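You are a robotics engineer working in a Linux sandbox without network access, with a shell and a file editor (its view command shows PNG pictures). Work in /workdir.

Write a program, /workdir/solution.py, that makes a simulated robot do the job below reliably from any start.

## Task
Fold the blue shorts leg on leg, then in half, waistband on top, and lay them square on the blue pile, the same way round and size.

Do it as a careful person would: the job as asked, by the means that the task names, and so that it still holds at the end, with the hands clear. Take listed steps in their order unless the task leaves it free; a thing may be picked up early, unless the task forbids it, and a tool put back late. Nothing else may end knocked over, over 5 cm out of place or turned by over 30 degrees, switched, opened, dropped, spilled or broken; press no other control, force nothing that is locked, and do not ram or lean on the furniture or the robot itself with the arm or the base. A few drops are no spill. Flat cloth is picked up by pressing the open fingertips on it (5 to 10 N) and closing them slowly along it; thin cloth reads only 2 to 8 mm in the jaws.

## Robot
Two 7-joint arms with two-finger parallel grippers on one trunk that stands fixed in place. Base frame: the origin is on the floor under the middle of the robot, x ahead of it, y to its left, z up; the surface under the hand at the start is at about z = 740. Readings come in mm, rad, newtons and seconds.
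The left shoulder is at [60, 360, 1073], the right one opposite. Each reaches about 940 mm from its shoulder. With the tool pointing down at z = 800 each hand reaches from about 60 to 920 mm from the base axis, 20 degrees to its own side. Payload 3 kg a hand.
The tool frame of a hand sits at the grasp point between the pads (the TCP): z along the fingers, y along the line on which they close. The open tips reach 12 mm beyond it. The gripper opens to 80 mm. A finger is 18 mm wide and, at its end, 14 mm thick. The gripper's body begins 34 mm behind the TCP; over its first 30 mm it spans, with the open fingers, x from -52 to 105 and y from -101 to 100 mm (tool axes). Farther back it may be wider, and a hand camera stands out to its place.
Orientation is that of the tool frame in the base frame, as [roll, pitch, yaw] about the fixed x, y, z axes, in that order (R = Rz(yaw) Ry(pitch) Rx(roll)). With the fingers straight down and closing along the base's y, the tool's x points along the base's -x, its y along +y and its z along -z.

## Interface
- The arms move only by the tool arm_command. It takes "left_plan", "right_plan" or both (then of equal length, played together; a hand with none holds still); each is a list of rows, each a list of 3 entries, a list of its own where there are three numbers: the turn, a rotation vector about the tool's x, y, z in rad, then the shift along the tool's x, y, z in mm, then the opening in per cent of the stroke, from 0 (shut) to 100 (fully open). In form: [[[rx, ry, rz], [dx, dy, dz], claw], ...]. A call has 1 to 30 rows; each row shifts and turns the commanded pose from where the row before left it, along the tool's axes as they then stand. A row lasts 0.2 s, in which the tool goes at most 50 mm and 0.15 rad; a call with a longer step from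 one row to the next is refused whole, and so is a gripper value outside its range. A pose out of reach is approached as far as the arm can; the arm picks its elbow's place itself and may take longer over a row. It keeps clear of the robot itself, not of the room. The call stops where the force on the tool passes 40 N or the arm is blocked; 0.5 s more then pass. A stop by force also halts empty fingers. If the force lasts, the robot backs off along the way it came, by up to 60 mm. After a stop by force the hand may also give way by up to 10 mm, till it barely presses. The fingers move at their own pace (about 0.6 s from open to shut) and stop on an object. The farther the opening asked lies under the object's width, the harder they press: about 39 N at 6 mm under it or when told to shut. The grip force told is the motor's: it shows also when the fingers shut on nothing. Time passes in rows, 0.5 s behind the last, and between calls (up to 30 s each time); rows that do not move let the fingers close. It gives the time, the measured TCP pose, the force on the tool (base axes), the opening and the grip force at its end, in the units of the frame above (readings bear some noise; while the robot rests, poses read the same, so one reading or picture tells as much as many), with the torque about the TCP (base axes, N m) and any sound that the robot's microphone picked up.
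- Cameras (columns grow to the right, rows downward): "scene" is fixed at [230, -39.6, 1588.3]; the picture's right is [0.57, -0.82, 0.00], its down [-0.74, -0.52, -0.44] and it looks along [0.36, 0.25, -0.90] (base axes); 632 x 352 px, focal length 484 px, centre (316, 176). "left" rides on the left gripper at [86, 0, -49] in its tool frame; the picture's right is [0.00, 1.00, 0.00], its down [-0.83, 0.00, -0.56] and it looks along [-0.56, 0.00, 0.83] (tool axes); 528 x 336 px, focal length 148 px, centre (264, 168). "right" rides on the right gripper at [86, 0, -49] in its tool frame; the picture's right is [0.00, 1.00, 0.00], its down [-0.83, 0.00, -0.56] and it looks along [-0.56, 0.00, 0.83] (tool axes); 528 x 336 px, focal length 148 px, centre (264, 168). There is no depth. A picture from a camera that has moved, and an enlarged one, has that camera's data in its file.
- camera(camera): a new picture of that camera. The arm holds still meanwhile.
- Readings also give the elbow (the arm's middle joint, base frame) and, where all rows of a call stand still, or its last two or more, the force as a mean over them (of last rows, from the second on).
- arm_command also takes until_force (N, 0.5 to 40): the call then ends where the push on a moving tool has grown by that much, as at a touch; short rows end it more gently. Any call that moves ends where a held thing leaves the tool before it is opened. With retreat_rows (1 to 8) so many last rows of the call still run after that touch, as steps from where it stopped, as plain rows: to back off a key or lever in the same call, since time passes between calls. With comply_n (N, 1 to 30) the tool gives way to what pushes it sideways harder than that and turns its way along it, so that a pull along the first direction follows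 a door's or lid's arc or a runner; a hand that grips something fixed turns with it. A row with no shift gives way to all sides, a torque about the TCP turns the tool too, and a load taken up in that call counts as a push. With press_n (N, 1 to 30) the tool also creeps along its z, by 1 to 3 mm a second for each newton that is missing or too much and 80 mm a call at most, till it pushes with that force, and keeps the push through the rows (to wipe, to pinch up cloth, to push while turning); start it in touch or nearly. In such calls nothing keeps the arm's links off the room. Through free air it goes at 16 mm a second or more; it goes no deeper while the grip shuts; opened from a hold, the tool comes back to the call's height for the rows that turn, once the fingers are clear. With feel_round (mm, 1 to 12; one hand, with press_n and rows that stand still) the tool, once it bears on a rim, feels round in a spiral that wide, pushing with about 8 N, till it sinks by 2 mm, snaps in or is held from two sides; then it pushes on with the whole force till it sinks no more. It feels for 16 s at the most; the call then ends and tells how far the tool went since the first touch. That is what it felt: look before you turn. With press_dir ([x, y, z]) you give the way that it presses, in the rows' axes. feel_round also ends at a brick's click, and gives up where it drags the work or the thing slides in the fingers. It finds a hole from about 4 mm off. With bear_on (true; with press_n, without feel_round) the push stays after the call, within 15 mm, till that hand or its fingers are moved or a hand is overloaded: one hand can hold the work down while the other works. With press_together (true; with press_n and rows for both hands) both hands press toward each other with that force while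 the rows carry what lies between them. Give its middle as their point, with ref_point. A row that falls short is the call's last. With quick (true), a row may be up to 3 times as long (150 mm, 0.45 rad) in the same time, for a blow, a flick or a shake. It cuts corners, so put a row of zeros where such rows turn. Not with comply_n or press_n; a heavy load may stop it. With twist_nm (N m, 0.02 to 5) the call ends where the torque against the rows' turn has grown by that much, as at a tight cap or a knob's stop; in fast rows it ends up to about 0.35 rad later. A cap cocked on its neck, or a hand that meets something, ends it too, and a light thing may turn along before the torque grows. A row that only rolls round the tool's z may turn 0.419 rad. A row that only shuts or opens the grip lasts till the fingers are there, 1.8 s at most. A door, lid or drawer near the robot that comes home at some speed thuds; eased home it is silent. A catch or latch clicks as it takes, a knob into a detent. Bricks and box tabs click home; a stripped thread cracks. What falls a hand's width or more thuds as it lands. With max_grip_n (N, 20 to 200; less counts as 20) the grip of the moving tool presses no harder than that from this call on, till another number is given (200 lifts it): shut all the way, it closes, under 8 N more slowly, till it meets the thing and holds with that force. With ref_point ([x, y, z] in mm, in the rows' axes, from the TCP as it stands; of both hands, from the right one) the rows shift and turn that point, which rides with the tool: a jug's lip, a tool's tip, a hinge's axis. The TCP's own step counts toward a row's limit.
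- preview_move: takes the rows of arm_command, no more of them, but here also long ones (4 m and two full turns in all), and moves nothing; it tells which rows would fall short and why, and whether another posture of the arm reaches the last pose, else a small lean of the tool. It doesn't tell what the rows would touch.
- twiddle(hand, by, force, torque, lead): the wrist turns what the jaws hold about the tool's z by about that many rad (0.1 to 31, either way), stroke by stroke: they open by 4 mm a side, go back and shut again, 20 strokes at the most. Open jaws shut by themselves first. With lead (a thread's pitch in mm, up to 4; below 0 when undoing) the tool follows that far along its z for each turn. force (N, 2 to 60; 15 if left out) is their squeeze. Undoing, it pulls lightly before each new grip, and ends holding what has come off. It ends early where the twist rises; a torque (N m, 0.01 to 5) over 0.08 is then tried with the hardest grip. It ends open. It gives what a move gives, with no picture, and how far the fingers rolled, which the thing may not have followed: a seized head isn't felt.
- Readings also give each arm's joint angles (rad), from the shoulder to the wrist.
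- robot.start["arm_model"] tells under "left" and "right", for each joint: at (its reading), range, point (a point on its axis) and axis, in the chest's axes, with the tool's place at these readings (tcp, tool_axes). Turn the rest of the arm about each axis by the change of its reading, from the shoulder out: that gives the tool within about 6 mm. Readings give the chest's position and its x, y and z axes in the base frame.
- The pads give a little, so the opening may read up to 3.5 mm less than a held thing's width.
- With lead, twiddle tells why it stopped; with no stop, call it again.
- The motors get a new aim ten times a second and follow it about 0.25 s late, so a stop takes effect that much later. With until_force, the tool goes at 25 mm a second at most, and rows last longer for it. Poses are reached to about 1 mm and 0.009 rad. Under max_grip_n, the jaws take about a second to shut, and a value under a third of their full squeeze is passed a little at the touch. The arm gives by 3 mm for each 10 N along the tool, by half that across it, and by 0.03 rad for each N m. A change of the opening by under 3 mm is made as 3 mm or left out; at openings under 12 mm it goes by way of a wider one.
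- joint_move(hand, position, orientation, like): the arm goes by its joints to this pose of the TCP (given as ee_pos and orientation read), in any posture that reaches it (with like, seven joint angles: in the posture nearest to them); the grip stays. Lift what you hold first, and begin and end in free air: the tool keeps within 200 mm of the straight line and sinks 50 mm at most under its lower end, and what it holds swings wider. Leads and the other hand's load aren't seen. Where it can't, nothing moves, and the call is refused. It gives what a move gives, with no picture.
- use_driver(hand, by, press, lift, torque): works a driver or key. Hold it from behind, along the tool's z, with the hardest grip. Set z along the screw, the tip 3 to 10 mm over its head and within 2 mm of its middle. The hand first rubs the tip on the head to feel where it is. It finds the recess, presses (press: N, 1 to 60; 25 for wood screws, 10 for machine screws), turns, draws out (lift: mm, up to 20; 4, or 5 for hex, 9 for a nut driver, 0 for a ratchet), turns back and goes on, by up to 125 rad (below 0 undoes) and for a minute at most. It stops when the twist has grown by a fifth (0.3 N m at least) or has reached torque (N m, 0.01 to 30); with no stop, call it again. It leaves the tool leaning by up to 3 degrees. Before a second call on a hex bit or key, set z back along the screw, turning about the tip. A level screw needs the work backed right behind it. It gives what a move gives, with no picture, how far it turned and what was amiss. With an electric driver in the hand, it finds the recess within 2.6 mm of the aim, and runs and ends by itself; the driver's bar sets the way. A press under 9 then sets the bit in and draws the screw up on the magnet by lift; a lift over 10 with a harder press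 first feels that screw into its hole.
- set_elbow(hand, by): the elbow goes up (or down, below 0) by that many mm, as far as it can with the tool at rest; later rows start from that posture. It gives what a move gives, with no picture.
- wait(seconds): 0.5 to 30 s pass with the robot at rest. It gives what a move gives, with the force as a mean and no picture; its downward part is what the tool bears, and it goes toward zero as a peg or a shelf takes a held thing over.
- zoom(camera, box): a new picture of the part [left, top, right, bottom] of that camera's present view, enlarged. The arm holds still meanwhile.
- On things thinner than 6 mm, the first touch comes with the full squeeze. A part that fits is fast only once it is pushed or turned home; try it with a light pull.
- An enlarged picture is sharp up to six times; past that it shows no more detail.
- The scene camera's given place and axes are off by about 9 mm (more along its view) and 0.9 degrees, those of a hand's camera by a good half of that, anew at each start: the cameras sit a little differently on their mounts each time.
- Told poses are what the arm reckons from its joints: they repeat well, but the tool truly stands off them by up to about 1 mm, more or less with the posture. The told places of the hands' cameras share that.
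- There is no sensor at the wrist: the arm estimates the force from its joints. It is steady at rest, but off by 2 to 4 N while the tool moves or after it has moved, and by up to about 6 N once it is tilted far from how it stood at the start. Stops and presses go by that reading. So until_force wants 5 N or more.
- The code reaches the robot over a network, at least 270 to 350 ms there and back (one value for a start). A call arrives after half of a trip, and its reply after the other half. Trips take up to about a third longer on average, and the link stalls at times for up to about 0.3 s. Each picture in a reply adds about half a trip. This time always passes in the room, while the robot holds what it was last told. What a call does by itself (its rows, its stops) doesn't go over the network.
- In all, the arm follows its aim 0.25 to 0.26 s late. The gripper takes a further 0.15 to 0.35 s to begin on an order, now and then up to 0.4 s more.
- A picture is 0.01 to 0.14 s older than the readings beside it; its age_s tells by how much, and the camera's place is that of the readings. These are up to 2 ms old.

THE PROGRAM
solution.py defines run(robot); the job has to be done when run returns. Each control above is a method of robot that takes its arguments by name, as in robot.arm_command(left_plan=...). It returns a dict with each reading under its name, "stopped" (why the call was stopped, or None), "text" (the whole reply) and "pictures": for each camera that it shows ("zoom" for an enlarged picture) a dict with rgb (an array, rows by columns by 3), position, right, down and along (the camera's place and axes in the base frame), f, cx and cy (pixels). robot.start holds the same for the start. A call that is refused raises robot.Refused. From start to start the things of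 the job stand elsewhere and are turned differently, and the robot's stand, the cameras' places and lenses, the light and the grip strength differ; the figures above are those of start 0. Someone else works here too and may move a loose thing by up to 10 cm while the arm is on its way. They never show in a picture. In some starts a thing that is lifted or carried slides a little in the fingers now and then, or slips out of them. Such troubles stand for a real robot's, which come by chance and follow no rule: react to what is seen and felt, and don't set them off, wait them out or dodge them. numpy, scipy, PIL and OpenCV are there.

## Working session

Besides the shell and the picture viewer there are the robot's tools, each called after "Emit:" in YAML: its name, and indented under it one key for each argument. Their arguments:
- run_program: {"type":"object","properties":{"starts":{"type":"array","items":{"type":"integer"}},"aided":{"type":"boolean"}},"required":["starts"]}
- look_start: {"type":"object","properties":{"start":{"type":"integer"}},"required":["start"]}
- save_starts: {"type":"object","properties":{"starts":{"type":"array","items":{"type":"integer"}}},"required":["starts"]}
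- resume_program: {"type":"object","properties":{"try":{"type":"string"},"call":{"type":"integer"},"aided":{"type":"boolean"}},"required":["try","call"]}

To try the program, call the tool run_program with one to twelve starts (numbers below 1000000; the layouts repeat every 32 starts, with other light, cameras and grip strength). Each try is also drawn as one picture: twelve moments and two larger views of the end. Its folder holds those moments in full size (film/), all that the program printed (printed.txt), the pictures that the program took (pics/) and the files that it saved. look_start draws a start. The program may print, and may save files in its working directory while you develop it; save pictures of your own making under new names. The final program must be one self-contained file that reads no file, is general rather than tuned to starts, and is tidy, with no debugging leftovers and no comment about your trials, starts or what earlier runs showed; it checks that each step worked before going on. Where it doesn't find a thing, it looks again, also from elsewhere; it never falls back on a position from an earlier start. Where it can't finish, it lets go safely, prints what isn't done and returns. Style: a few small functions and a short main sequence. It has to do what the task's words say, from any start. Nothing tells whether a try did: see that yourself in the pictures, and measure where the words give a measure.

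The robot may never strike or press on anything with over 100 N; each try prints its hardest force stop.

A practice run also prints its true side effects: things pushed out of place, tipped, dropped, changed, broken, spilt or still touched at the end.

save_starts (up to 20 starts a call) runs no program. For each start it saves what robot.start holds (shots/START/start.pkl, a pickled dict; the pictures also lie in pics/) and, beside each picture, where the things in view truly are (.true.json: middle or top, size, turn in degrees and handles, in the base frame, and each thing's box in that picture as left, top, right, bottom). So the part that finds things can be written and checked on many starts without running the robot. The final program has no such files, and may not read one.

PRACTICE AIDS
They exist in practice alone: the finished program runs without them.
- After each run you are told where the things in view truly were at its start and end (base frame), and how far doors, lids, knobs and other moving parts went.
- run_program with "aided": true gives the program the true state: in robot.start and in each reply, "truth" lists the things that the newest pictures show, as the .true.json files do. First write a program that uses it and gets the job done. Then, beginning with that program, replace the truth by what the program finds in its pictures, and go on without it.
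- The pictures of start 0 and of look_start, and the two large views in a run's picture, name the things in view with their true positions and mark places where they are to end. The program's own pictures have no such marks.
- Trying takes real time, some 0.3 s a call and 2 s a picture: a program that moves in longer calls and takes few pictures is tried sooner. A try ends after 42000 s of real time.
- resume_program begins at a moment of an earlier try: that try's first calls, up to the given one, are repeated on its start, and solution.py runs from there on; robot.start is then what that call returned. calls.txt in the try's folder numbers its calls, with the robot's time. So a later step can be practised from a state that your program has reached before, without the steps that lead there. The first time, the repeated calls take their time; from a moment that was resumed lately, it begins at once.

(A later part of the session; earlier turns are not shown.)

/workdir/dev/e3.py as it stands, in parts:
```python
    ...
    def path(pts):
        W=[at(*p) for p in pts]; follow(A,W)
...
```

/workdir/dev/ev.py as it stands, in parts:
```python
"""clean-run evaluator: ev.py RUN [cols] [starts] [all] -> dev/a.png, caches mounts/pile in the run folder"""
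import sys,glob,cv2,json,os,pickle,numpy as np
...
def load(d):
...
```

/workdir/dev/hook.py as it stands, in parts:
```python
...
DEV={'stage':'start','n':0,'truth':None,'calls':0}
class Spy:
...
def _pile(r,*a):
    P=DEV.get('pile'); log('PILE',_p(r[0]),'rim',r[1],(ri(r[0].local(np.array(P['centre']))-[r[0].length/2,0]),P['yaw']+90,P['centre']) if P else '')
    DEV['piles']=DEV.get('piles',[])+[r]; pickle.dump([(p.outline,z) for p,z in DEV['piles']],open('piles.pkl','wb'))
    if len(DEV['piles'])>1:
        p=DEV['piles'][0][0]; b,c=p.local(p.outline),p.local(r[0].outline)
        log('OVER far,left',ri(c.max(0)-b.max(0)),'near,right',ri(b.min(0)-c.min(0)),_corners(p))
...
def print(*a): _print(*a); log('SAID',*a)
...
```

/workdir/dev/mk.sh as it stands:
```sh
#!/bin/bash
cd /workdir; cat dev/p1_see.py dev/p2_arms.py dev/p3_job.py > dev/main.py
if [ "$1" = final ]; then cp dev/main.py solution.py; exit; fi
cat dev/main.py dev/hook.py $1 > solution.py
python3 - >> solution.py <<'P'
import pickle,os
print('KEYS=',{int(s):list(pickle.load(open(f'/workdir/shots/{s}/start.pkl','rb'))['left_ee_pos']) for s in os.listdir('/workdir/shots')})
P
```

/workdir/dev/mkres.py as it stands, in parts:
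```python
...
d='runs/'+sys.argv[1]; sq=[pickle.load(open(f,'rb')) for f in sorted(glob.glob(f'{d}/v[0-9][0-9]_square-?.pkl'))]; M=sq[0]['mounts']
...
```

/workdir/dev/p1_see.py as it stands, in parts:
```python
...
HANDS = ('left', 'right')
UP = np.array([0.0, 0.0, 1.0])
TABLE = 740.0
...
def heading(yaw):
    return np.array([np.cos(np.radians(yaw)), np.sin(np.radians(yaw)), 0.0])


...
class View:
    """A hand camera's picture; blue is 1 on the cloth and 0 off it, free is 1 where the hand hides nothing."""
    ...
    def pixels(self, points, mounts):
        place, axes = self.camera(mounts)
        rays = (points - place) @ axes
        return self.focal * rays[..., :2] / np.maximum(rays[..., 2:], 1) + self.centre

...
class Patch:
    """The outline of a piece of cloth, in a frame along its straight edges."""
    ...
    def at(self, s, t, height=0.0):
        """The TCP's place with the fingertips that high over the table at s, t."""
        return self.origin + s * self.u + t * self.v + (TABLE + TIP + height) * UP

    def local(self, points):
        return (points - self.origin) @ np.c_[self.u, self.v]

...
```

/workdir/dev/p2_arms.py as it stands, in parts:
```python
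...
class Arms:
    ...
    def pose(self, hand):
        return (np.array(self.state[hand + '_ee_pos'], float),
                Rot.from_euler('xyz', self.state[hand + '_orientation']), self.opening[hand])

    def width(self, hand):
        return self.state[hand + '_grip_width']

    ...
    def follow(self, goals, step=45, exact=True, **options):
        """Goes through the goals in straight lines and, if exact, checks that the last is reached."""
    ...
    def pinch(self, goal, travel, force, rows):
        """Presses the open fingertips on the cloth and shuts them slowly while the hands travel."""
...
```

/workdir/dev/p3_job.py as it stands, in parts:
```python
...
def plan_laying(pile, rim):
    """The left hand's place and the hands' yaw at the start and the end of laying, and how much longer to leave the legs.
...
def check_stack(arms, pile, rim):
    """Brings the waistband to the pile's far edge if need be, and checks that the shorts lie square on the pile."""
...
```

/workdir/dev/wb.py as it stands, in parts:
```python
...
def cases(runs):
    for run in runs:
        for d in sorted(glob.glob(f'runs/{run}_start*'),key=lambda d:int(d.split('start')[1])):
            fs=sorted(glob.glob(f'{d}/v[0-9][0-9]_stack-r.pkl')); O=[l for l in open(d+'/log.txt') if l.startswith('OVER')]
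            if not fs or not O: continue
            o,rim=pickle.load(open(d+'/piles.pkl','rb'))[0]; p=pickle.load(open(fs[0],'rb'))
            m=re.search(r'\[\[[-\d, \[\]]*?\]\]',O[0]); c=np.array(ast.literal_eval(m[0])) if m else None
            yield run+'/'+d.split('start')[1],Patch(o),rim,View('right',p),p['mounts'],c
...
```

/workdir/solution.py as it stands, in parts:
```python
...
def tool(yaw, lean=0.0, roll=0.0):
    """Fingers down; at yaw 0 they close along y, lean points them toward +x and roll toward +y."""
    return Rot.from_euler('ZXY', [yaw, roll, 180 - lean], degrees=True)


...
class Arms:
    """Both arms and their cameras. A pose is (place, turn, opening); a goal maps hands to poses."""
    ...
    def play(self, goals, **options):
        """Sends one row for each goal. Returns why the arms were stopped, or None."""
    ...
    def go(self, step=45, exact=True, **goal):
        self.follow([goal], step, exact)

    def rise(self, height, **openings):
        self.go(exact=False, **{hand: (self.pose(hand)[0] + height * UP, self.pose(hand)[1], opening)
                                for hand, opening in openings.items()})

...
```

```bash
cd /workdir; grep -l HANG runs/*/log.txt | cut -d/ -f2 | tr '\n' ' '; for d in runs/022_*; do echo $d; grep -E '^(HANG|PLAN|BAND|OVER)' $d/log.txt | cut -c1-170; done | head -120; ls runs/022_start3 | head -60
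```

```text
016_start0 016_start10 016_start14 016_start15 016_start16 016_start19 016_start2 016_start20 016_start26 016_start30 016_start6 016_start9 runs/022_start13
PLAN 16 30 [26, 116] [253, 176]
OVER far,left [-3, 7] near,right [39, 20] ([[184, -168, 762], [190, -167, 780], [215, -16, 784], [205, -47, 796], [210, 142, 794]], 811.0)
BAND 209.0 -1.0
OVER far,left [5, 10] near,right [-1, 21] ([[184, -167, 762], [191, -168, 779], [248, -23, 774], [269, -25, 797], [264, 147, 791]], 813.0)
BAND 268.0 -2.0
runs/022_start14
PLAN 58 17 [42, 105] [177, 313]
OVER far,left [-4, 11] near,right [30, 24] ([[180, -168, 763], [184, -173, 776], [221, -6, 775], [221, -41, 789], [204, 151, 793]], 816.0)
BAND 213.0 7.0
OVER far,left [8, -4] near,right [6, 25] ([[180, -168, 763], [184, -173, 776], [260, -34, 773], [262, -58, 790], [271, 119, 794]], 817.0)
BAND 270.0 -2.0
runs/022_start17
PLAN 34 28 [32, 112] [231, 241]
OVER far,left [-3, 0] near,right [45, 31] ([[151, -171, 759], [159, -179, 769], [208, -23, 779], [198, -45, 802], [202, 145, 795]], 816.0)
BAND 198.0 -1.0
OVER far,left [20, 0] near,right [6, 12] ([[179, -160, 773], [192, -159, 774], [270, -7, 775], [258, -29, 795], [288, 145, 787]], 809.0)
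BAND 277.0 -12.0
runs/022_start19
PLAN 40 5 [54, 110] [256, 274]
OVER far,left [-4, -1] near,right [18, 26] ([[176, -167, 760], [183, -174, 775], [259, -15, 774], [255, -44, 788], [249, 148, 793]], 820.0)
BAND 251.0 3.0
OVER far,left [7, 0] near,right [11, 26] ([[176, -167, 760], [183, -174, 775], [266, -24, 774], [266, -44, 789], [270, 136, 792]], 815.0)
BAND 270.0 -2.0
runs/022_start21
PLAN 24 0 [59, 114] [303, 218]
OVER far,left [12, -3] near,right [15, 19] ([[176, -162, 770], [191, -169, 775], [263, -56, 774], [264, -51, 799], [277, 136, 786]], 811.0)
BAND 271.0 -5.0
runs/022_start22
PLAN 30 30 [29, 111] [234, 225]
OVER far,left [-2, 1] near,right [43, 14] ([[163, -126, 774], [191, -154, 777], [205, -31, 781], [191, -42, 805], [199, 146, 794]], 816.0)
BAND 197.0 -1.0
OVER far,left [-2, 2] near,right [6, 15] ([[163, -126, 774], [191, -154, 777], [232, -40, 775], [256, -28, 792], [255, 145, 779]], 828.0)
BAND 261.0 -3.0
runs/022_start26
PLAN 28 30 [30, 113] [239, 220]
OVER far,left [-3, -1] near,right [41, 20] ([[184, -168, 765], [192, -165, 780], [214, -25, 781], [207, -43, 801], [207, 148, 795]], 818.0)
BAND 206.0 1.0
OVER far,left [-1, -4] near,right [6, 20] ([[184, -168, 765], [192, -165, 780], [243, -35, 774], [262, -39, 791], [261, 142, 786]], 825.0)
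BAND 264.0 -2.0
runs/022_start3
PLAN 62 36 [23, 104] [137, 310]
OVER far,left [-3, 16] near,right [45, 20] ([[180, -156, 774], [186, -163, 787], [192, 1, 783], [186, -24, 797], [165, 166, 790]], 805.0)
BAND 174.0 8.0
OVER far,left [21, -3] near,right [4, 19] ([[180, -156, 774], [186, -164, 787], [275, -32, 773], [269, -51, 790], [281, 121, 795]], 804.0)
BAND 278.0 -5.0
runs/022_start35
PLAN 62 35 [24, 104] [138, 310]
OVER far,left [-4, 6] near,right [46, 24] ([[177, -162, 771], [182, -168, 786], [192, -9, 783], [185, -29, 801], [166, 161, 793]], 806.0)
BAND 172.0 6.0
OVER far,left [17, -4] near,right [4, 23] ([[177, -162, 771], [182, -168, 786], [277, -34, 773], [272, -42, 794], [278, 131, 794]], 811.0)
BAND 274.0 -4.0
runs/022_start46
PLAN 54 30 [29, 106] [171, 294]
OVER far,left [-3, 13] near,right [43, 12] ([[183, -161, 772], [191, -151, 783], [202, -8, 785], [191, -35, 797], [182, 157, 796]], 815.0)
BAND 185.0 4.0
OVER far,left [15, -1] near,right [0, 12] ([[183, -161, 772], [191, -151, 782], [275, -27, 773], [271, -37, 792], [276, 138, 795]], 820.0)
BAND 275.0 -3.0
runs/022_start6
PLAN 0 0 [48, 116] [313, 111]
OVER far,left [14, 2] near,right [12, 28] ([[170, -168, 771], [167, -178, 770], [283, -26, 774], [269, -41, 791], [276, 141, 798]], 811.0)
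BAND 272.0 -3.0
runs/022_start9
PLAN 0 0 [47, 116] [312, 112]
OVER far,left [1, 3] near,right [4, 23] ([[176, -150, 773], [194, -167, 784], [274, -3, 773], [267, -26, 790], [255, 165, 792]], 809.0)
BAND 261.0 5.0
OVER far,left [7, 4] near,right [1, 22] ([[176, -150, 773], [194, -167, 784], [276, -8, 773], [270, -33, 785], [267, 146, 796]], 810.0)
BAND 272.0 1.0
calls.txt
film
film.png
joints.txt
log.txt
pics
piles.pkl
printed.txt
solution.py
v01_survey-l.pkl
v01_survey-l.png
v02_survey-r.pkl
v02_survey-r.png
v03_survey-l.pkl
v03_survey-l.png
v04_survey-r.pkl
v04_survey-r.png
v05_survey-l.pkl
v05_survey-l.png
v06_survey-r.pkl
v06_survey-r.png
v07_survey-l.pkl
v07_survey-l.png
v08_survey-r.pkl
v08_survey-r.png
v09_square-l.pkl
v09_square-l.png
v10_square-r.pkl
v10_square-r.png
v11_square-l.pkl
v11_square-l.png
v12_square-r.pkl
v12_square-r.png
v13_fold-l.pkl
v13_fold-l.png
v14_fold-l.pkl
v14_fold-l.png
v15_pile-r.pkl
v15_pile-r.png
v16_pile-r.pkl
v16_pile-r.png
v17_strip-l.pkl
v17_strip-l.png
v18_strip-r.pkl
v18_strip-r.png
v19_stack-r.pkl
v19_stack-r.png
v20_stack-r.pkl
v20_stack-r.png
```

```bash
cd /workdir; for d in runs/016_*; do echo $d; grep -E '^(HANG|PLAN|BAND|OVER|STRIP)' $d/log.txt | cut -c1-170; done | head -100; ls runs/016_start0 | grep hang
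```

```text
runs/016_start0
STRIP o[290, -77] yaw 2.0 size [464, 307] ([[6, -334, 765], [-5, -319, 742], [471, -192, 744], [459, -184, 765], [464, -8, 761]], 767.0) [[-152, 138], [-113, 149], [-106,
HANG 1 [[-49, -253, -180], [-10, -248, -193], [-18, -152, -254], [27, -150, -232], [33, 13, -250]]
HANG 2 [[-26, -252, -186], [17, -246, -195], [12, -136, -251], [48, -132, -223], [95, -5, -223]]
HANG 3 [[133, -243, -37], [173, -241, -29], [242, -155, -37], [225, -157, -15], [245, 19, -11]]
OVER far,left [14, 0] near,right [1, 0] ([[171, -128, 773], [211, -127, 779], [278, -39, 772], [264, -43, 793], [280, 137, 797]], 815.0)
runs/016_start10
STRIP o[296, -72] yaw -1.0 size [462, 325] ([[9, -340, 756], [-3, -318, 742], [472, -195, 743], [465, -198, 773], [470, -18, 763]], 774.0) [[-162, 134], [-115, 155], [-10
HANG 1 [[-41, -271, -176], [-2, -267, -187], [-9, -113, -251], [21, -126, -238], [23, 44, -232]]
HANG 2 [[-15, -268, -186], [26, -264, -190], [40, -101, -244], [63, -117, -224], [79, 38, -208]]
HANG 3 [[135, -242, -37], [169, -254, -24], [235, -95, -37], [235, -134, -20], [215, 54, -25]]
OVER far,left [-1, 11] near,right [7, 18] ([[158, -140, 773], [190, -156, 785], [268, -1, 774], [264, -38, 792], [257, 149, 791]], 808.0)
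runs/016_start14
STRIP o[298, -59] yaw -0.25 size [468, 310] ([[10, -315, 758], [-4, -314, 742], [475, -201, 743], [475, -195, 765], [477, -12, 758]], 766.0) [[-155, 129], [-120, 148], [-
HANG 1 [[-52, -251, -178], [-14, -260, -203], [-1, -149, -251], [26, -150, -243], [41, 24, -245]]
HANG 2 [[-8, -254, -185], [34, -256, -202], [30, -141, -244], [53, -142, -230], [89, 16, -224]]
HANG 3 [[169, -222, -38], [192, -225, -33], [225, -106, -37], [225, -114, -16], [195, 71, -40]]
OVER far,left [-5, 25] near,right [21, -7] ([[200, -116, 773], [225, -119, 778], [260, -2, 774], [260, -8, 794], [234, 179, 778]], 820.0)
runs/016_start15
STRIP o[296, -30] yaw 0.0 size [468, 316] ([[11, -330, 761], [-2, -323, 742], [475, -198, 744], [470, -189, 770], [470, -8, 756]], 770.0) [[-158, 128], [-116, 150], [-108
HANG 1 [[-28, -267, -168], [16, -270, -176], [-19, -112, -251], [14, -106, -245], [22, 57, -228]]
HANG 2 [[-13, -259, -170], [31, -272, -172], [26, -104, -241], [50, -93, -227], [89, 48, -203]]
HANG 3 [[147, -250, -38], [153, -265, -16], [224, -74, -36], [230, -84, -14], [181, 91, -54]]
OVER far,left [0, 25] near,right [7, 24] ([[172, -148, 773], [177, -165, 791], [263, 20, 774], [269, 12, 797], [234, 189, 754]], 819.0)
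runs/016_start16
STRIP o[299, -19] yaw -1.5 size [465, 318] ([[31, -323, 769], [3, -317, 742], [479, -198, 743], [482, -197, 764], [477, -15, 762]], 769.0) [[-154, 132], [-119, 151], [-10
HANG 1 [[-40, -240, -168], [4, -251, -203], [-6, -142, -250], [17, -144, -247], [25, 29, -248]]
HANG 2 [[-20, -232, -174], [29, -249, -205], [31, -128, -247], [58, -124, -236], [95, 0, -223]]
HANG 3 [[133, -243, -34], [178, -250, -28], [238, -144, -34], [238, -151, -12], [241, 33, -12]]
OVER far,left [9, 0] near,right [6, 8] ([[171, -132, 773], [215, -139, 779], [272, -31, 774], [273, -38, 795], [274, 147, 794]], 811.0)
runs/016_start19
STRIP o[350, -48] yaw 0.5 size [468, 316] ([[16, -336, 747], [1, -317, 742], [477, -197, 743], [477, -197, 764], [474, -10, 759]], 766.0) [[-158, 140], [-113, 157], [-104
HANG 1 [[-40, -264, -179], [-4, -254, -204], [-16, -136, -249], [14, -134, -243], [35, 27, -240]]
HANG 2 [[3, -266, -179], [40, -253, -197], [24, -129, -239], [55, -126, -225], [95, 3, -213]]
HANG 3 [[175, -227, -36], [196, -209, -32], [219, -85, -36], [228, -100, -16], [184, 85, -42]]
OVER far,left [-4, 7] near,right [19, -8] ([[204, -126, 774], [226, -109, 777], [257, 15, 774], [264, 0, 794], [231, 185, 768]], 820.0)
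runs/016_start2
STRIP o[296, -51] yaw -2.25 size [465, 318] ([[19, -322, 748], [-2, -314, 742], [476, -205, 744], [474, -182, 766], [481, -11, 749]], 767.0) [[-159, 126], [-119, 151], [-
HANG 1 [[-51, -246, -168], [-1, -267, -205], [-9, -146, -251], [18, -125, -244], [15, 40, -244]]
HANG 2 [[-28, -243, -172], [25, -265, -203], [31, -136, -244], [51, -111, -230], [85, 28, -219]]
HANG 3 [[130, -234, -37], [178, -252, -41], [236, -142, -37], [233, -126, -13], [231, 52, -25]]
OVER far,left [8, -2] near,right [9, 2] ([[159, -131, 774], [207, -152, 770], [269, -44, 774], [268, -28, 798], [275, 149, 785]], 812.0)
runs/016_start20
STRIP o[298, -62] yaw 0.25 size [468, 309] ([[19, -331, 757], [-3, -319, 742], [476, -202, 743], [476, -196, 765], [475, -13, 758]], 766.0) [[-154, 134], [-115, 149], [-1
HANG 1 [[-34, -262, -168], [5, -264, -203], [-8, -126, -246], [15, -120, -243], [45, 44, -227]]
HANG 2 [[-29, -253, -172], [14, -267, -203], [28, -113, -240], [49, -105, -231], [94, 36, -204]]
HANG 3 [[121, -249, -37], [179, -254, -37], [223, -108, -36], [233, -119, -16], [205, 70, -23]]
OVER far,left [-3, 0] near,right [12, 12] ([[145, -149, 773], [199, -162, 773], [257, -20, 774], [267, -31, 793], [258, 159, 788]], 825.0)
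runs/016_start26
STRIP o[296, -74] yaw 1.0 size [470, 309] ([[16, -336, 765], [-3, -320, 742], [475, -197, 742], [473, -207, 759], [471, -17, 762]], 765.0) [[-154, 140], [-116, 151], [-10
HANG 1 [[-48, -266, -176], [-3, -262, -191], [3, -129, -257], [20, -149, -244], [30, 32, -246]]
HANG 2 [[4, -268, -181], [40, -261, -186], [39, -121, -249], [56, -141, -230], [79, 22, -222]]
HANG 3 [[174, -237, -36], [184, -228, -26], [237, -87, -36], [239, -128, -24], [209, 64, -30]]
OVER far,left [1, 21] near,right [10, -6] ([[202, -137, 773], [211, -131, 785], [274, 7, 774], [273, -32, 786], [255, 160, 786]], 816.0)
runs/016_start30
STRIP o[293, -42] yaw 1.25 size [473, 310] ([[21, -331, 767], [-1, -314, 742], [477, -197, 742], [480, -204, 763], [476, -13, 759]], 767.0) [[-155, 143], [-119, 153], [-1
HANG 1 [[-27, -272, -184], [3, -260, -202], [-14, -123, -246], [17, -135, -242], [17, 46, -230]]
HANG 2 [[-14, -271, -188], [21, -260, -204], [19, -111, -238], [41, -121, -230], [91, 36, -204]]
HANG 3 [[159, -251, -37], [183, -241, -28], [213, -88, -36], [229, -118, -21], [191, 72, -34]]
OVER far,left [-5, 17] near,right [16, 11] ([[179, -154, 773], [203, -146, 781], [249, 1, 774], [251, -34, 789], [241, 160, 783]], 810.0)
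runs/016_start6
STRIP o[294, -24] yaw -0.5 size [470, 296] ([[10, -287, 766], [-3, -310, 742], [476, -202, 743], [478, -188, 770], [479, -11, 754]], 770.0) [[-148, 132], [-118, 144], [-1
HANG 1 [[-39, -257, -167], [0, -266, -189], [-9, -112, -251], [16, -100, -247], [28, 56, -230]]
HANG 2 [[-26, -252, -174], [15, -267, -192], [37, -96, -244], [63, -86, -232], [97, 37, -204]]
HANG 3 [[114, -233, -34], [159, -264, -28], [238, -115, -32], [238, -120, -8], [221, 60, -12]]
OVER far,left [8, 4] near,right [20, 14] ([[141, -128, 773], [178, -165, 777], [271, -27, 774], [270, -32, 798], [272, 151, 793]], 812.0)
runs/016_start9
STRIP o[290, -74] yaw 1.0 size [466, 321] ([[17, -346, 748], [2, -320, 742], [477, -192, 743], [470, -193, 770], [470, -10, 761]], 770.0) [[-160, 142], [-116, 156], [-104
HANG 1 [[-38, -261, -183], [4, -260, -191], [-10, -142, -249], [27, -155, -233], [30, 22, -245]]
HANG 2 [[-18, -262, -186], [23, -259, -192], [17, -128, -246], [51, -138, -225], [82, 8, -223]]
HANG 3 [[143, -260, -35], [171, -254, -23], [234, -127, -34], [228, -157, -15], [231, 32, -13]]
OVER far,left [-1, 0] near,right [7, 7] ([[185, -151, 773], [207, -143, 784], [269, -16, 774], [262, -46, 792], [264, 144, 795]], 812.0)
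v20_hang1.pkl
v20_hang1.png
v21_hang2.pkl
v21_hang2.png
v22_hang3.pkl
v22_hang3.png
```

```bash
cd /workdir; cat dev/mkres.py; ls shots | tr '\n' ' '; cat > dev/pl.py <<'E'
import sys,glob,json,pickle,numpy as np,re,ast
sys.path.insert(0,'dev'); from main import *
P={}
for f in sorted(glob.glob('runs/0[12]*_start*/log.txt')):
    s=int(f.split('start')[1].split('/')[0])%32
    for l in open(f):
        m=re.search(r'\], ([-\d.]+), (\[[^\]]*\])\)',l) if l.startswith('PILE') else None
        if m: P[s]=(float(m[1]),ast.literal_eval(m[2]))
pickle.dump(P,open('dev/piles32.pkl','wb'))
for s,(yaw,c) in sorted(P.items()):
    y=yaw-0.9; u,v=heading(y),heading(y+90); m=np.array([c[0],c[1],0])-2*u+5*v
    e=np.linspace(-1,1,100); o=np.vstack([m+134*e[:,None]*u+150*k*v for k in(1,-1)]+[m+134*k*u+150*e[:,None]*v for k in(1,-1)])
    p=Patch(o,y); (top,ty),(end,ey),lg=plan_laying(p,765)
    print(s,np.round(c[:2]),yaw,'swing',round(ty-y+2.1),'longer',lg,'end',np.round(p.local(end)))
E
python3 dev/pl.py
```

```text
"""mkres.py TRY -> prints code with FLAT, MOUNTS, PILE of that try"""
import sys,glob,pickle,os
exec(open('dev/p1_see.py').read())
d='runs/'+sys.argv[1]; sq=[pickle.load(open(f,'rb')) for f in sorted(glob.glob(f'{d}/v[0-9][0-9]_square-?.pkl'))]; M=sq[0]['mounts']
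F=patches([View(p['hand'],p) for p in sq[-2:]],M)[0]
print('FLAT=Patch(np.array(%s))'%F.outline.tolist()); print('MOUNTS={h:np.array(m) for h,m in %s.items()}'%{h:m.tolist() for h,m in M.items()})
if os.path.exists(d+'/piles.pkl'):
    o,z=pickle.load(open(d+'/piles.pkl','rb'))[0]; print('PILE=Patch(np.array(%s)); RIM=%f'%(np.round(o,1).tolist(),z))
0 1 10 11 12 13 14 15 16 17 18 19 2 20 21 22 23 24 25 26 27 28 29 3 30 31 35 4 46 5 6 67 7 8 9 99 0 [ 525. -464.] 7.0 swing 0 longer 0 end [ 44. 122.]
1 [ 628. -415.] 0.0 swing 20 longer 0 end [ 51. 122.]
2 [ 496. -472.] -7.0 swing 12 longer 0 end [ 48. 122.]
3 [ 664. -464.] -24.0 swing 64 longer 16 end [ 28. 112.]
4 [ 509. -457.] 13.0 swing 0 longer 0 end [ 44. 122.]
5 [ 552. -482.] 5.0 swing 12 longer 0 end [ 48. 122.]
6 [ 443. -354.] 1.0 swing 0 longer 0 end [ 44. 122.]
7 [ 625. -482.] 13.0 swing 18 longer 0 end [ 50. 122.]
8 [ 461. -464.] 3.0 swing 0 longer 0 end [ 44. 122.]
9 [ 523. -397.] 5.0 swing 0 longer 0 end [ 44. 122.]
10 [ 506. -449.] -11.0 swing 14 longer 0 end [ 49. 122.]
11 [ 509. -479.] -4.0 swing 12 longer 0 end [ 48. 122.]
12 [ 508. -492.] -8.0 swing 20 longer 0 end [ 51. 122.]
13 [ 603. -499.] 9.0 swing 22 longer 0 end [ 51. 121.]
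14 [ 635. -478.] -20.0 swing 62 longer 0 end [ 47. 113.]
15 [ 591. -346.] -16.0 swing 20 longer 0 end [ 51. 122.]
16 [ 522. -339.] 2.0 swing 0 longer 0 end [ 44. 122.]
17 [ 638. -506.] 4.0 swing 36 longer 0 end [ 49. 123.]
18 [ 524. -467.] 19.0 swing 0 longer 0 end [ 44. 122.]
19 [ 695. -447.] 4.0 swing 40 longer 0 end [ 56. 114.]
20 [ 478. -407.] 4.0 swing 0 longer 0 end [ 44. 122.]
21 [ 546. -412.] -15.0 swing 22 longer 0 end [ 51. 121.]
22 [ 616. -512.] 4.0 swing 36 longer 0 end [ 54. 118.]
23 [ 577. -479.] 6.0 swing 14 longer 0 end [ 49. 122.]
24 [ 525. -444.] -10.0 swing 16 longer 0 end [ 49. 122.]
25 [ 603. -481.] 6.0 swing 22 longer 0 end [ 51. 121.]
26 [ 646. -454.] -3.0 swing 38 longer 0 end [ 56. 115.]
27 [ 527. -431.] 0.0 swing 0 longer 0 end [ 44. 122.]
28 [ 661. -451.] -3.0 swing 42 longer 0 end [ 56. 113.]
30 [ 534. -373.] -19.0 swing 14 longer 0 end [ 49. 122.]
31 [ 599. -389.] 5.0 swing 2 longer 0 end [ 45. 122.]
```

```bash
cd /workdir; cp dev/p3_job.py dev/old/p3_job_024.py; cp solution.py dev/old/solution_024.py; grep -n camera runs/024_start131/calls.txt | tail -3; cat > dev/mkr2.py <<'E'
"""mkr2.py TRY... -> prints RES = list of (mounts, pile outline, yaw, rim) of clean runs"""
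import sys,pickle,numpy as np
sys.path.insert(0,'dev'); from p1_see import *
out=[]
for t in sys.argv[1:]:
    m,P,rim,k=pickle.load(open(f'runs/{t}/ev.pkl','rb'))
    out.append(({h:x.tolist() for h,x in m.items()},np.round(P.outline,1).tolist(),float(P.yaw),float(rim)))
print('RES=',out)
E
cat > dev/x1.py <<'E'
def draw_waistband(arms, pile, rim, edge, slant):
    tilt = np.tan(np.radians(slant))
    t = pile.width / 2 - 74
    start = pile.at(edge - 20 - 170 * tilt * tilt, t + 170 * tilt, rim - TABLE + 30)
    end = pile.at(pile.length - 16, t, rim - TABLE + 30)
    arms.go(right=(start + 60 * UP, tool(pile.yaw + slant), 100))
    arms.go(25, right=(start, tool(pile.yaw + slant), 100))
    rows = 2 + int(np.linalg.norm(end - start) / 6)
    parts = np.clip(np.arange(-10, rows + 2) / rows, 0, 1)
    DEV['draws']=DEV.get('draws',0)+1
    arms.play([{'right': (start + (end - start) * q, tool(pile.yaw + slant * (1 - q)), 100)} for q in parts], press_n=[6,9,9][DEV['draws']-1])
    arms.rise(80, right=100)
def run(robot):
    DEV['t0']=time.time(); R=Spy(robot); A=Arms(R); A.opening=dict.fromkeys(HANDS,0)
    c=np.array(robot.start['right_ee_pos'])[:2]
    m,o,y,rim=min(RES,key=lambda r:np.linalg.norm(Patch(np.array(r[1]),r[2]).middle[:2]+[0,75]-c+[0,0]))
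    A.mounts={h:np.array(x) for h,x in m.items()}; P=Patch(np.array(o),y); DEV['piles']=[]; _pile((P,rim))
    try: check_stack(A,P,rim); print('OK')
    except Failed as e: print('Not done',e)
E
python3 dev/mkr2.py 024_start110 024_start131 > dev/_r.py; cat dev/_r.py dev/x1.py > dev/_x.py; dev/mk.sh dev/_x.py; python3 -c "import ast;ast.parse(open('/workdir/solution.py').read())"; cat runs/024_start110/pics/087_right.json runs/024_start131/pics/086_right.json; python3 - <<'E'
import sys,pickle; sys.path.insert(0,'/workdir/dev')
from p1_see import *
for t in ('110','131'): print(pickle.load(open(f'/workdir/runs/024_start{t}/ev.pkl','rb'))[1].middle)
E
```

```text
54:54 104.3 s camera
66:66 144.7 s camera
74:74 168.4 s camera
{"position": [637.8, -397.7, 1140.4], "right": [-1.0, 0.0017, 0.0035], "down": [0.0017, 1.0, 0.0062], "along": [-0.0035, 0.0062, -1.0], "f": 148.0, "cx": 264.0, "cy": 168.0, "age_s": 0.091}{"position": [665.6, -384.9, 1140.9], "right": [-1.0, 0.0023, -0.0053], "down": [0.0023, 1.0, 0.007], "along": [0.0053, 0.007, -1.0], "f": 148.0, "cx": 264.0, "cy": 168.0, "age_s": 0.023}[ 636.74501157 -472.74165873    0.        ]
[ 666.41166452 -459.09668465    0.        ]
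```

```bash
cd /workdir; sed -i 's/+\[0,75\]-c+\[0,0\]/+[0,107]-c/' dev/x1.py; cat dev/_r.py dev/x1.py > dev/_x.py; dev/mk.sh dev/_x.py
```

```text
(no output)
```

Emit:
resume_program:
  try: "024_start110"
  call: 66
  aided: true

```text
start 110: the program ran to its end; ended at 193 s after 15 calls; force stops 0; side effects: none; picture: runs/025_start110/film.png
truly, at the start (base frame, mm): blue shorts middle [568.0, 120.0, 743.0], its own corners (two of the hem, then the upper outer ends) [[301.0, 413.0, 746.0], [361.0, -218.0, 746.0], [827.0, -54.0, 747.0], [790.0, 336.0, 751.0]], the middle of its top edge [809.0, 143.0, 742.0], 100% lying open; folded blue shorts middle [635.0, -478.0, 764.0], turned -110.0 degrees; folded blue shorts middle [640.0, -465.0, 748.0], turned -112.0 degrees
truly, at the end (base frame, mm): blue shorts middle [623.0, -444.0, 782.0], its own corners (two of the hem, then the upper outer ends) [[631.0, -627.0, 773.0], [640.0, -627.0, 785.0], [750.0, -505.0, 773.0], [743.0, -551.0, 784.0]], the middle of its top edge [796.0, -370.0, 781.0], 31% lying open; folded blue shorts middle [636.0, -478.0, 764.0], turned -110.0 degrees; folded blue shorts middle [640.0, -465.0, 748.0], turned -112.0 degrees
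OK
```

Emit:
resume_program:
  try: "024_start131"
  call: 66
  aided: true

```text
start 131: the program ran to its end; ended at 182 s after 15 calls; force stops 0; side effects: none; picture: runs/026_start131/film.png
truly, at the start (base frame, mm): blue shorts middle [578.0, 70.0, 743.0], its own corners (two of the hem, then the upper outer ends) [[340.0, 387.0, 746.0], [340.0, -247.0, 746.0], [820.0, -128.0, 747.0], [819.0, 265.0, 751.0]], the middle of its top edge [820.0, 70.0, 742.0], 100% lying open; folded blue shorts middle [664.0, -465.0, 764.0], turned -114.0 degrees; folded blue shorts middle [672.0, -449.0, 748.0], turned -116.0 degrees
truly, at the end (base frame, mm): blue shorts middle [642.0, -421.0, 782.0], its own corners (two of the hem, then the upper outer ends) [[646.0, -607.0, 773.0], [657.0, -608.0, 781.0], [750.0, -506.0, 774.0], [752.0, -530.0, 791.0]], the middle of its top edge [821.0, -362.0, 787.0], 30% lying open; folded blue shorts middle [664.0, -465.0, 764.0], turned -114.0 degrees; folded blue shorts middle [672.0, -449.0, 748.0], turned -116.0 degrees
Not done the shorts do not lie square on the pile (out by 31 mm and 5 degrees)
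```

```bash
cd /workdir; ls runs | tail -3; for d in runs/025* runs/026*; do cut -c1-200 $d/log.txt; done
```

```text
024_start98
025_start110
026_start131
PILE o[510, -426] yaw -20.5 size [270, 305] rim 763.6 
    1 stack  | [449, 200, 1000] F[0, 0, 0] w0.0 | [637, -354, 1050] F[-3, -1, -2] w0.0 
    2 stack  | [449, 200, 1000] F[0, 0, 0] w0.0 | [637, -355, 1051] F[-3, -2, -2] w0.0 
PILE o[497, -412] yaw -19.25 size [284, 331] rim 771.6 ([10, -17], -20.0, [635.0, -478.0, 764.0])
OVER far,left [-4, 26] near,right [20, 1] ([[184, -146, 773], [192, -143, 785], [252, 11, 775], [247, -15, 786], [221, 175, 775]], 816.0)
BAND 238.0 8.0
    4 stack  | [449, 200, 1000] F[1, -1, -1] w0.0 | [748, -405, 866] F[0, 0, -3] w79.8 
    5 stack  | [449, 200, 1000] F[0, 0, -1] w0.0 | [748, -404, 805] F[-2, -1, -2] w79.8 
    6 stack {'press_n': 6} | [449, 200, 1000] F[0, 0, 0] w0.0 | [775, -439, 790] F[-2, 5, 5] w79.2 
    7 stack  | [449, 200, 1000] F[1, 1, 0] w0.0 | [774, -442, 864] F[-3, -1, -2] w79.8 
    8 stack  | [449, 200, 1000] F[2, 1, -1] w0.0 | [636, -354, 1051] F[-3, -1, -2] w0.0 
PILE o[503, -413] yaw -21.0 size [276, 323] rim 771.6 ([9, -13], -20.0, [636.0, -478.0, 764.0])
OVER far,left [-4, 16] near,right [12, 1] ([[184, -146, 773], [192, -143, 785], [252, 9, 774], [258, -28, 785], [239, 159, 774]], 816.0)
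BAND 256.0 6.0
    10 stack  | [449, 200, 1000] F[1, 0, -1] w0.0 | [765, -418, 866] F[-2, 0, 0] w79.5 
    11 stack  | [449, 200, 1000] F[1, 0, 0] w0.0 | [764, -417, 806] F[0, 0, -2] w79.5 
    12 stack {'press_n': 9} | [449, 200, 1000] F[1, 0, 0] w0.0 | [777, -438, 790] F[-5, 5, 10] w79.0 
    13 stack  | [449, 200, 1000] F[1, -1, 0] w0.0 | [775, -442, 863] F[0, 1, -3] w79.5 
    14 stack  | [449, 200, 1000] F[0, -1, 0] w0.0 | [637, -355, 1051] F[-4, 0, -2] w0.0 
PILE o[505, -415] yaw -20.75 size [276, 321] rim 771.6 ([7, -13], -20.0, [636.0, -478.0, 764.0])
OVER far,left [-1, 15] near,right [9, 1] ([[183, -147, 773], [192, -143, 785], [252, 9, 773], [262, -36, 784], [248, 152, 781]], 820.0)
BAND 262.0 5.0
SAID OK
PILE o[544, -403] yaw -24.5 size [269, 304] rim 763.6 
    1 stack  | [450, 200, 1000] F[0, 1, 1] w0.0 | [666, -341, 1051] F[0, -1, 2] w0.0 
    2 stack  | [450, 200, 999] F[0, 2, 1] w0.0 | [667, -341, 1050] F[-2, 1, 0] w0.0 
PILE o[519, -378] yaw -25.25 size [298, 324] rim 771.6 ([19, -16], -24.0, [664.0, -465.0, 764.0])
OVER far,left [-3, 19] near,right [40, 1] ([[177, -143, 773], [188, -139, 782], [212, -2, 776], [206, -26, 797], [195, 165, 785]], 810.0)
BAND 202.0 4.0
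    4 stack  | [450, 200, 999] F[2, 0, 1] w0.0 | [746, -397, 866] F[-1, 0, 0] w80.0 
    5 stack  | [450, 200, 1000] F[2, 0, 1] w0.0 | [746, -396, 805] F[1, -1, 0] w80.0 
    6 stack {'press_n': 6} | [450, 200, 1000] F[2, 0, 1] w0.0 | [807, -437, 786] F[-6, 3, 7] w80.0 
    7 stack  | [450, 200, 999] F[2, 0, 0] w0.0 | [806, -439, 861] F[-1, 0, -1] w80.0 
    8 stack  | [450, 200, 999] F[2, 1, 0] w0.0 | [666, -340, 1051] F[-2, -2, 0] w0.0 
PILE o[519, -386] yaw -24.0 size [295, 320] rim 771.6 ([17, -13], -24.0, [664.0, -465.0, 764.0])
OVER far,left [-3, 15] near,right [34, 1] ([[177, -143, 773], [188, -139, 782], [214, -3, 774], [222, -22, 794], [205, 162, 779]], 806.0)
BAND 221.0 6.0
    10 stack  | [450, 200, 999] F[2, -1, 0] w0.0 | [766, -399, 866] F[-1, 0, -1] w79.8 
    11 stack  | [450, 200, 1000] F[2, 0, 0] w0.0 | [765, -399, 806] F[0, -1, 1] w79.8 
    12 stack {'press_n': 9} | [450, 200, 1000] F[2, 0, 1] w0.0 | [807, -435, 786] F[-5, 3, 7] w79.6 
    13 stack  | [450, 200, 999] F[2, 0, 0] w0.0 | [806, -437, 860] F[0, 0, -2] w79.8 
    14 stack  | [450, 200, 999] F[1, 0, 1] w0.0 | [666, -340, 1051] F[-2, 1, 0] w0.0 
PILE o[533, -386] yaw -26.5 size [281, 315] rim 771.6 ([12, -12], -24.0, [664.0, -465.0, 764.0])
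OVER far,left [-3, 9] near,right [20, 1] ([[177, -143, 773], [188, -139, 781], [230, -8, 774], [242, -29, 791], [235, 152, 787]], 811.0)
BAND 244.0 5.0
SAID Not done the shorts do not lie square on the pile (out by 31 mm and 5 degrees)
```

```bash
cd /workdir; cat > dev/rr.py <<'E'
"""resume views: rr.py TRY... (dev build pkl views tagged stack-r) -> dev/a.png"""
import sys,glob,cv2,numpy as np,pickle
sys.path.insert(0,'dev'); from p1_see import *
rows=[]; W=400; res=440/W
for t in sys.argv[1:]:
    d='runs/'+t; P=Patch(pickle.load(open(d+'/piles.pkl','rb'))[0][0]); ps=P.yaw+0.9; c=P.middle+2*P.u-5*P.v; ims=[]
    for f in sorted(glob.glob(f'{d}/v[0-9][0-9]_stack-r.pkl')):
        p=pickle.load(open(f,'rb')); V=View(p['hand'],p); u,v=heading(ps),heading(ps+90)
        S,T=np.meshgrid(np.arange(185,-185,-res),np.arange(220,-220,-res)[:W],indexing='ij')
        q=V.pixels(np.array([c[0],c[1],785])+S[...,None]*u+T[...,None]*v,p['mounts']).astype(np.float32)
        im=cv2.remap(p['rgb'],q,None,cv2.INTER_CUBIC)[:,:,::-1].copy(); im=np.clip(255*(im/255.)**0.75,0,255).astype(np.uint8)
        cv2.rectangle(im,(int((220-158.5)/res),int((185-139)/res)),(int((220+158.5)/res),int((185+139)/res)),(0,255,255),1)
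        cv2.putText(im,t,(4,16),0,0.55,(0,0,255),2); ims.append(im)
    rows.append(ims)
n=max(map(len,rows))
cv2.imwrite('dev/a.png',np.vstack([np.hstack(r+[np.zeros_like(r[0])]*(n-len(r))) for r in rows]))
E
python3 dev/rr.py 025_start110 026_start131
```

```text
(no output)
```

View /workdir/dev/a.png

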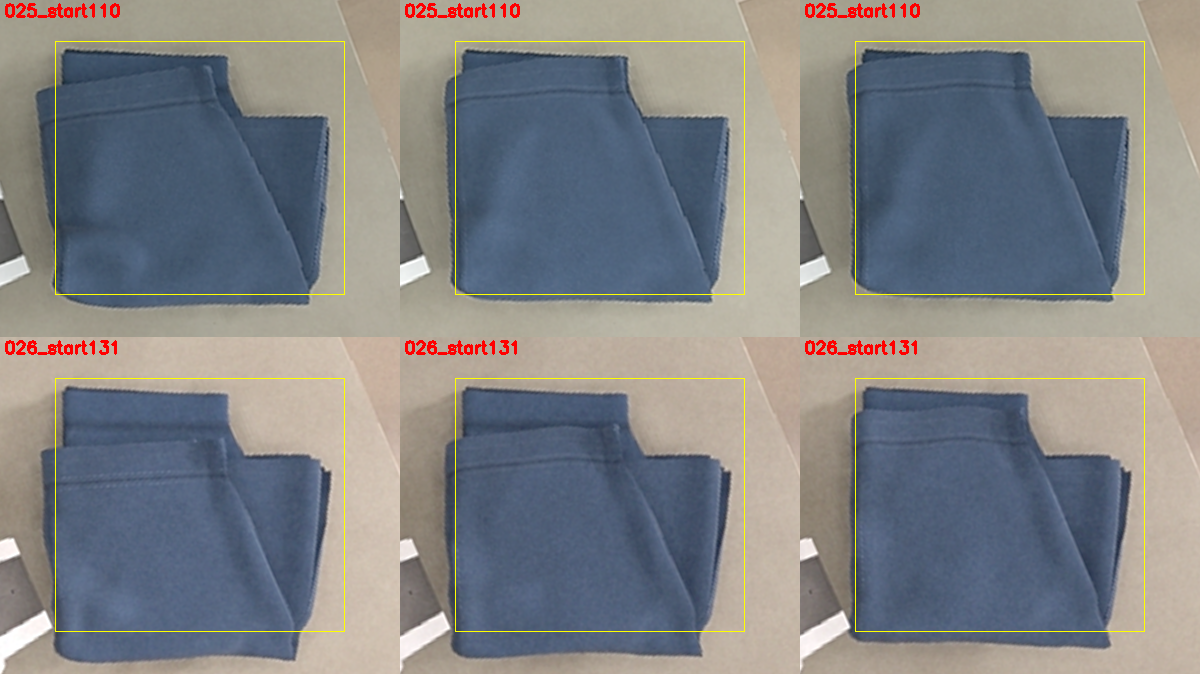

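```bash
cd /workdir; python3 dev/rm.py 022 4 3,14,35,46,13,17,22,26
```

```text
(no output)
```

View /workdir/dev/a.png

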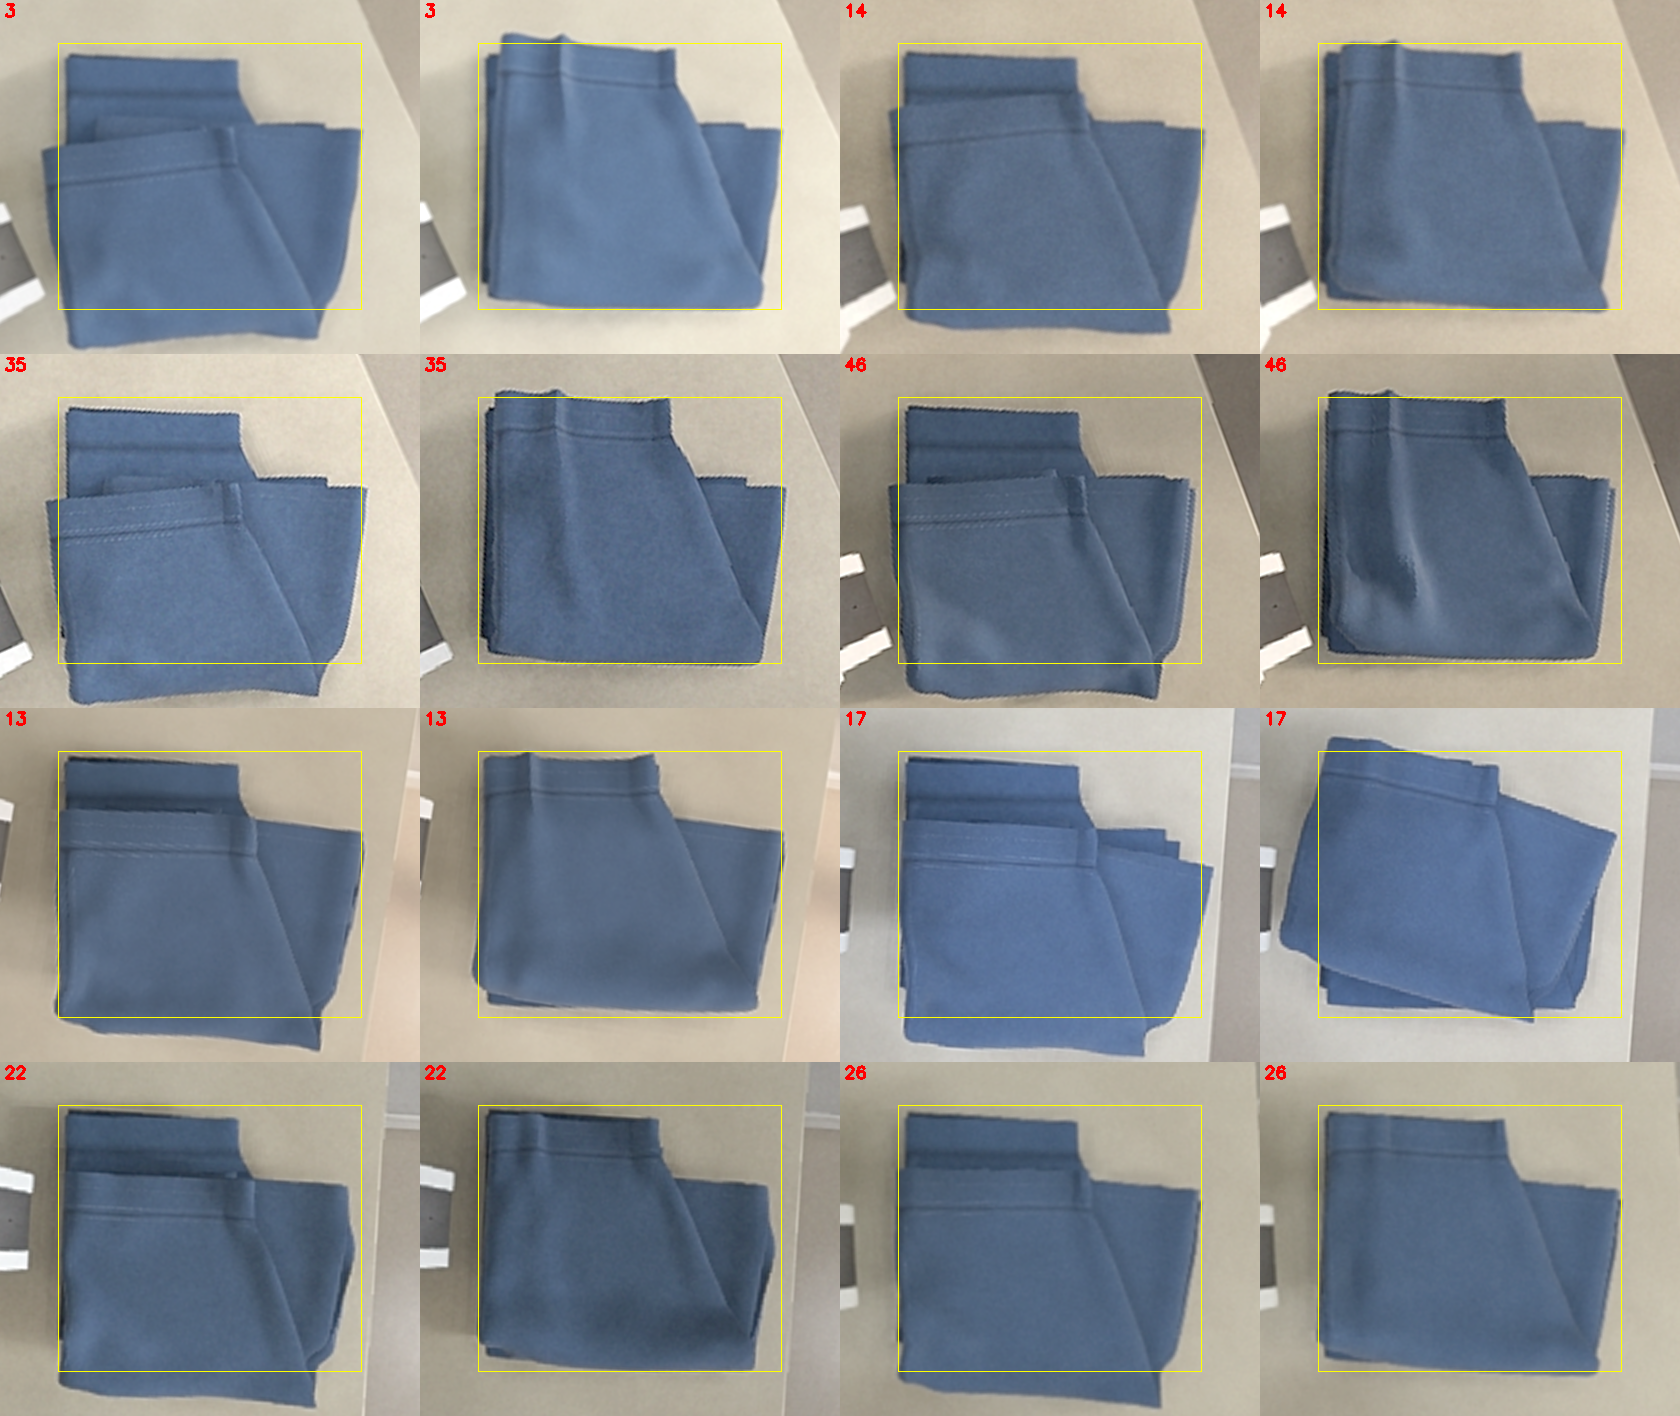

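```bash
cd /workdir; python3 - <<'E'
s=open('dev/x1.py').read(); tail=s[s.index('def run(robot)'):]
open('dev/x2.py','w').write('''def draw_waistband(arms, pile, rim, edge, slant):
    """Pinches the waistband, which lies short or slanted, draws it to the pile's far edge and spreads the pleat again."""
    tilt, turn, square = np.tan(np.radians(slant)), tool(pile.yaw + slant), tool(pile.yaw - slant / 4)
    place = pile.at(edge - 17 - 25 * tilt, pile.width / 2 - 60 + 150 * tilt, rim - TABLE + 16)
    shift = (pile.length + 3 - edge + 25 * tilt) * pile.u - 150 * tilt * pile.v
    for opening in (56, 44, 66):
        arms.go(right=(place + 60 * UP, turn, opening))
        arms.pinch({'right': (place, turn, opening)}, {'right': 0}, 8, 9)
        start, caught = arms.pose('right')[0], 2.5 < arms.width('right') < 10.5     # any thicker, it holds the legs too
        if caught:
            arms.follow([{'right': pose} for pose in [(start + 14 * UP, turn, 0), (start + shift + 14 * UP, square, 0), (start + shift, square, 0)]], 12)
        arms.play([{'right': (*arms.pose('right')[:2], wide)} for wide in [0, 0, 0, *range(10, 80, 5), 75, 75]], press_n=6)
        arms.rise(80, right=75)
        if caught:
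            return
'''+tail)
E
cat dev/_r.py dev/x2.py > dev/_x.py; dev/mk.sh dev/_x.py
```

```text
(no output)
```

Emit:
resume_program:
  try: "024_start110"
  call: 66
  aided: true

```text
start 110: the program ran to its end; ended at 188 s after 11 calls; force stops 0; side effects: none; picture: runs/027_start110/film.png
truly, at the start (base frame, mm): blue shorts middle [568.0, 120.0, 743.0], its own corners (two of the hem, then the upper outer ends) [[301.0, 413.0, 746.0], [361.0, -218.0, 746.0], [827.0, -54.0, 747.0], [790.0, 336.0, 751.0]], the middle of its top edge [809.0, 143.0, 742.0], 100% lying open; folded blue shorts middle [635.0, -478.0, 764.0], turned -110.0 degrees; folded blue shorts middle [640.0, -465.0, 748.0], turned -112.0 degrees
truly, at the end (base frame, mm): blue shorts middle [629.0, -446.0, 783.0], its own corners (two of the hem, then the upper outer ends) [[632.0, -627.0, 773.0], [640.0, -627.0, 785.0], [763.0, -527.0, 774.0], [749.0, -547.0, 786.0]], the middle of its top edge [814.0, -376.0, 790.0], 31% lying open; folded blue shorts middle [636.0, -478.0, 764.0], turned -110.0 degrees; folded blue shorts middle [640.0, -465.0, 748.0], turned -112.0 degrees
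OK
```

Emit:
resume_program:
  try: "024_start131"
  call: 66
  aided: true

```text
start 131: the program ran to its end; ended at 177 s after 11 calls; force stops 0; side effects: none; picture: runs/028_start131/film.png
truly, at the start (base frame, mm): blue shorts middle [578.0, 70.0, 743.0], its own corners (two of the hem, then the upper outer ends) [[340.0, 387.0, 746.0], [340.0, -247.0, 746.0], [820.0, -128.0, 747.0], [819.0, 265.0, 751.0]], the middle of its top edge [820.0, 70.0, 742.0], 100% lying open; folded blue shorts middle [664.0, -465.0, 764.0], turned -114.0 degrees; folded blue shorts middle [672.0, -449.0, 748.0], turned -116.0 degrees
truly, at the end (base frame, mm): blue shorts middle [661.0, -428.0, 782.0], its own corners (two of the hem, then the upper outer ends) [[646.0, -607.0, 773.0], [658.0, -608.0, 781.0], [790.0, -519.0, 774.0], [778.0, -541.0, 787.0]], the middle of its top edge [854.0, -376.0, 790.0], 31% lying open; folded blue shorts middle [664.0, -465.0, 764.0], turned -114.0 degrees; folded blue shorts middle [672.0, -449.0, 748.0], turned -116.0 degrees
OK
```

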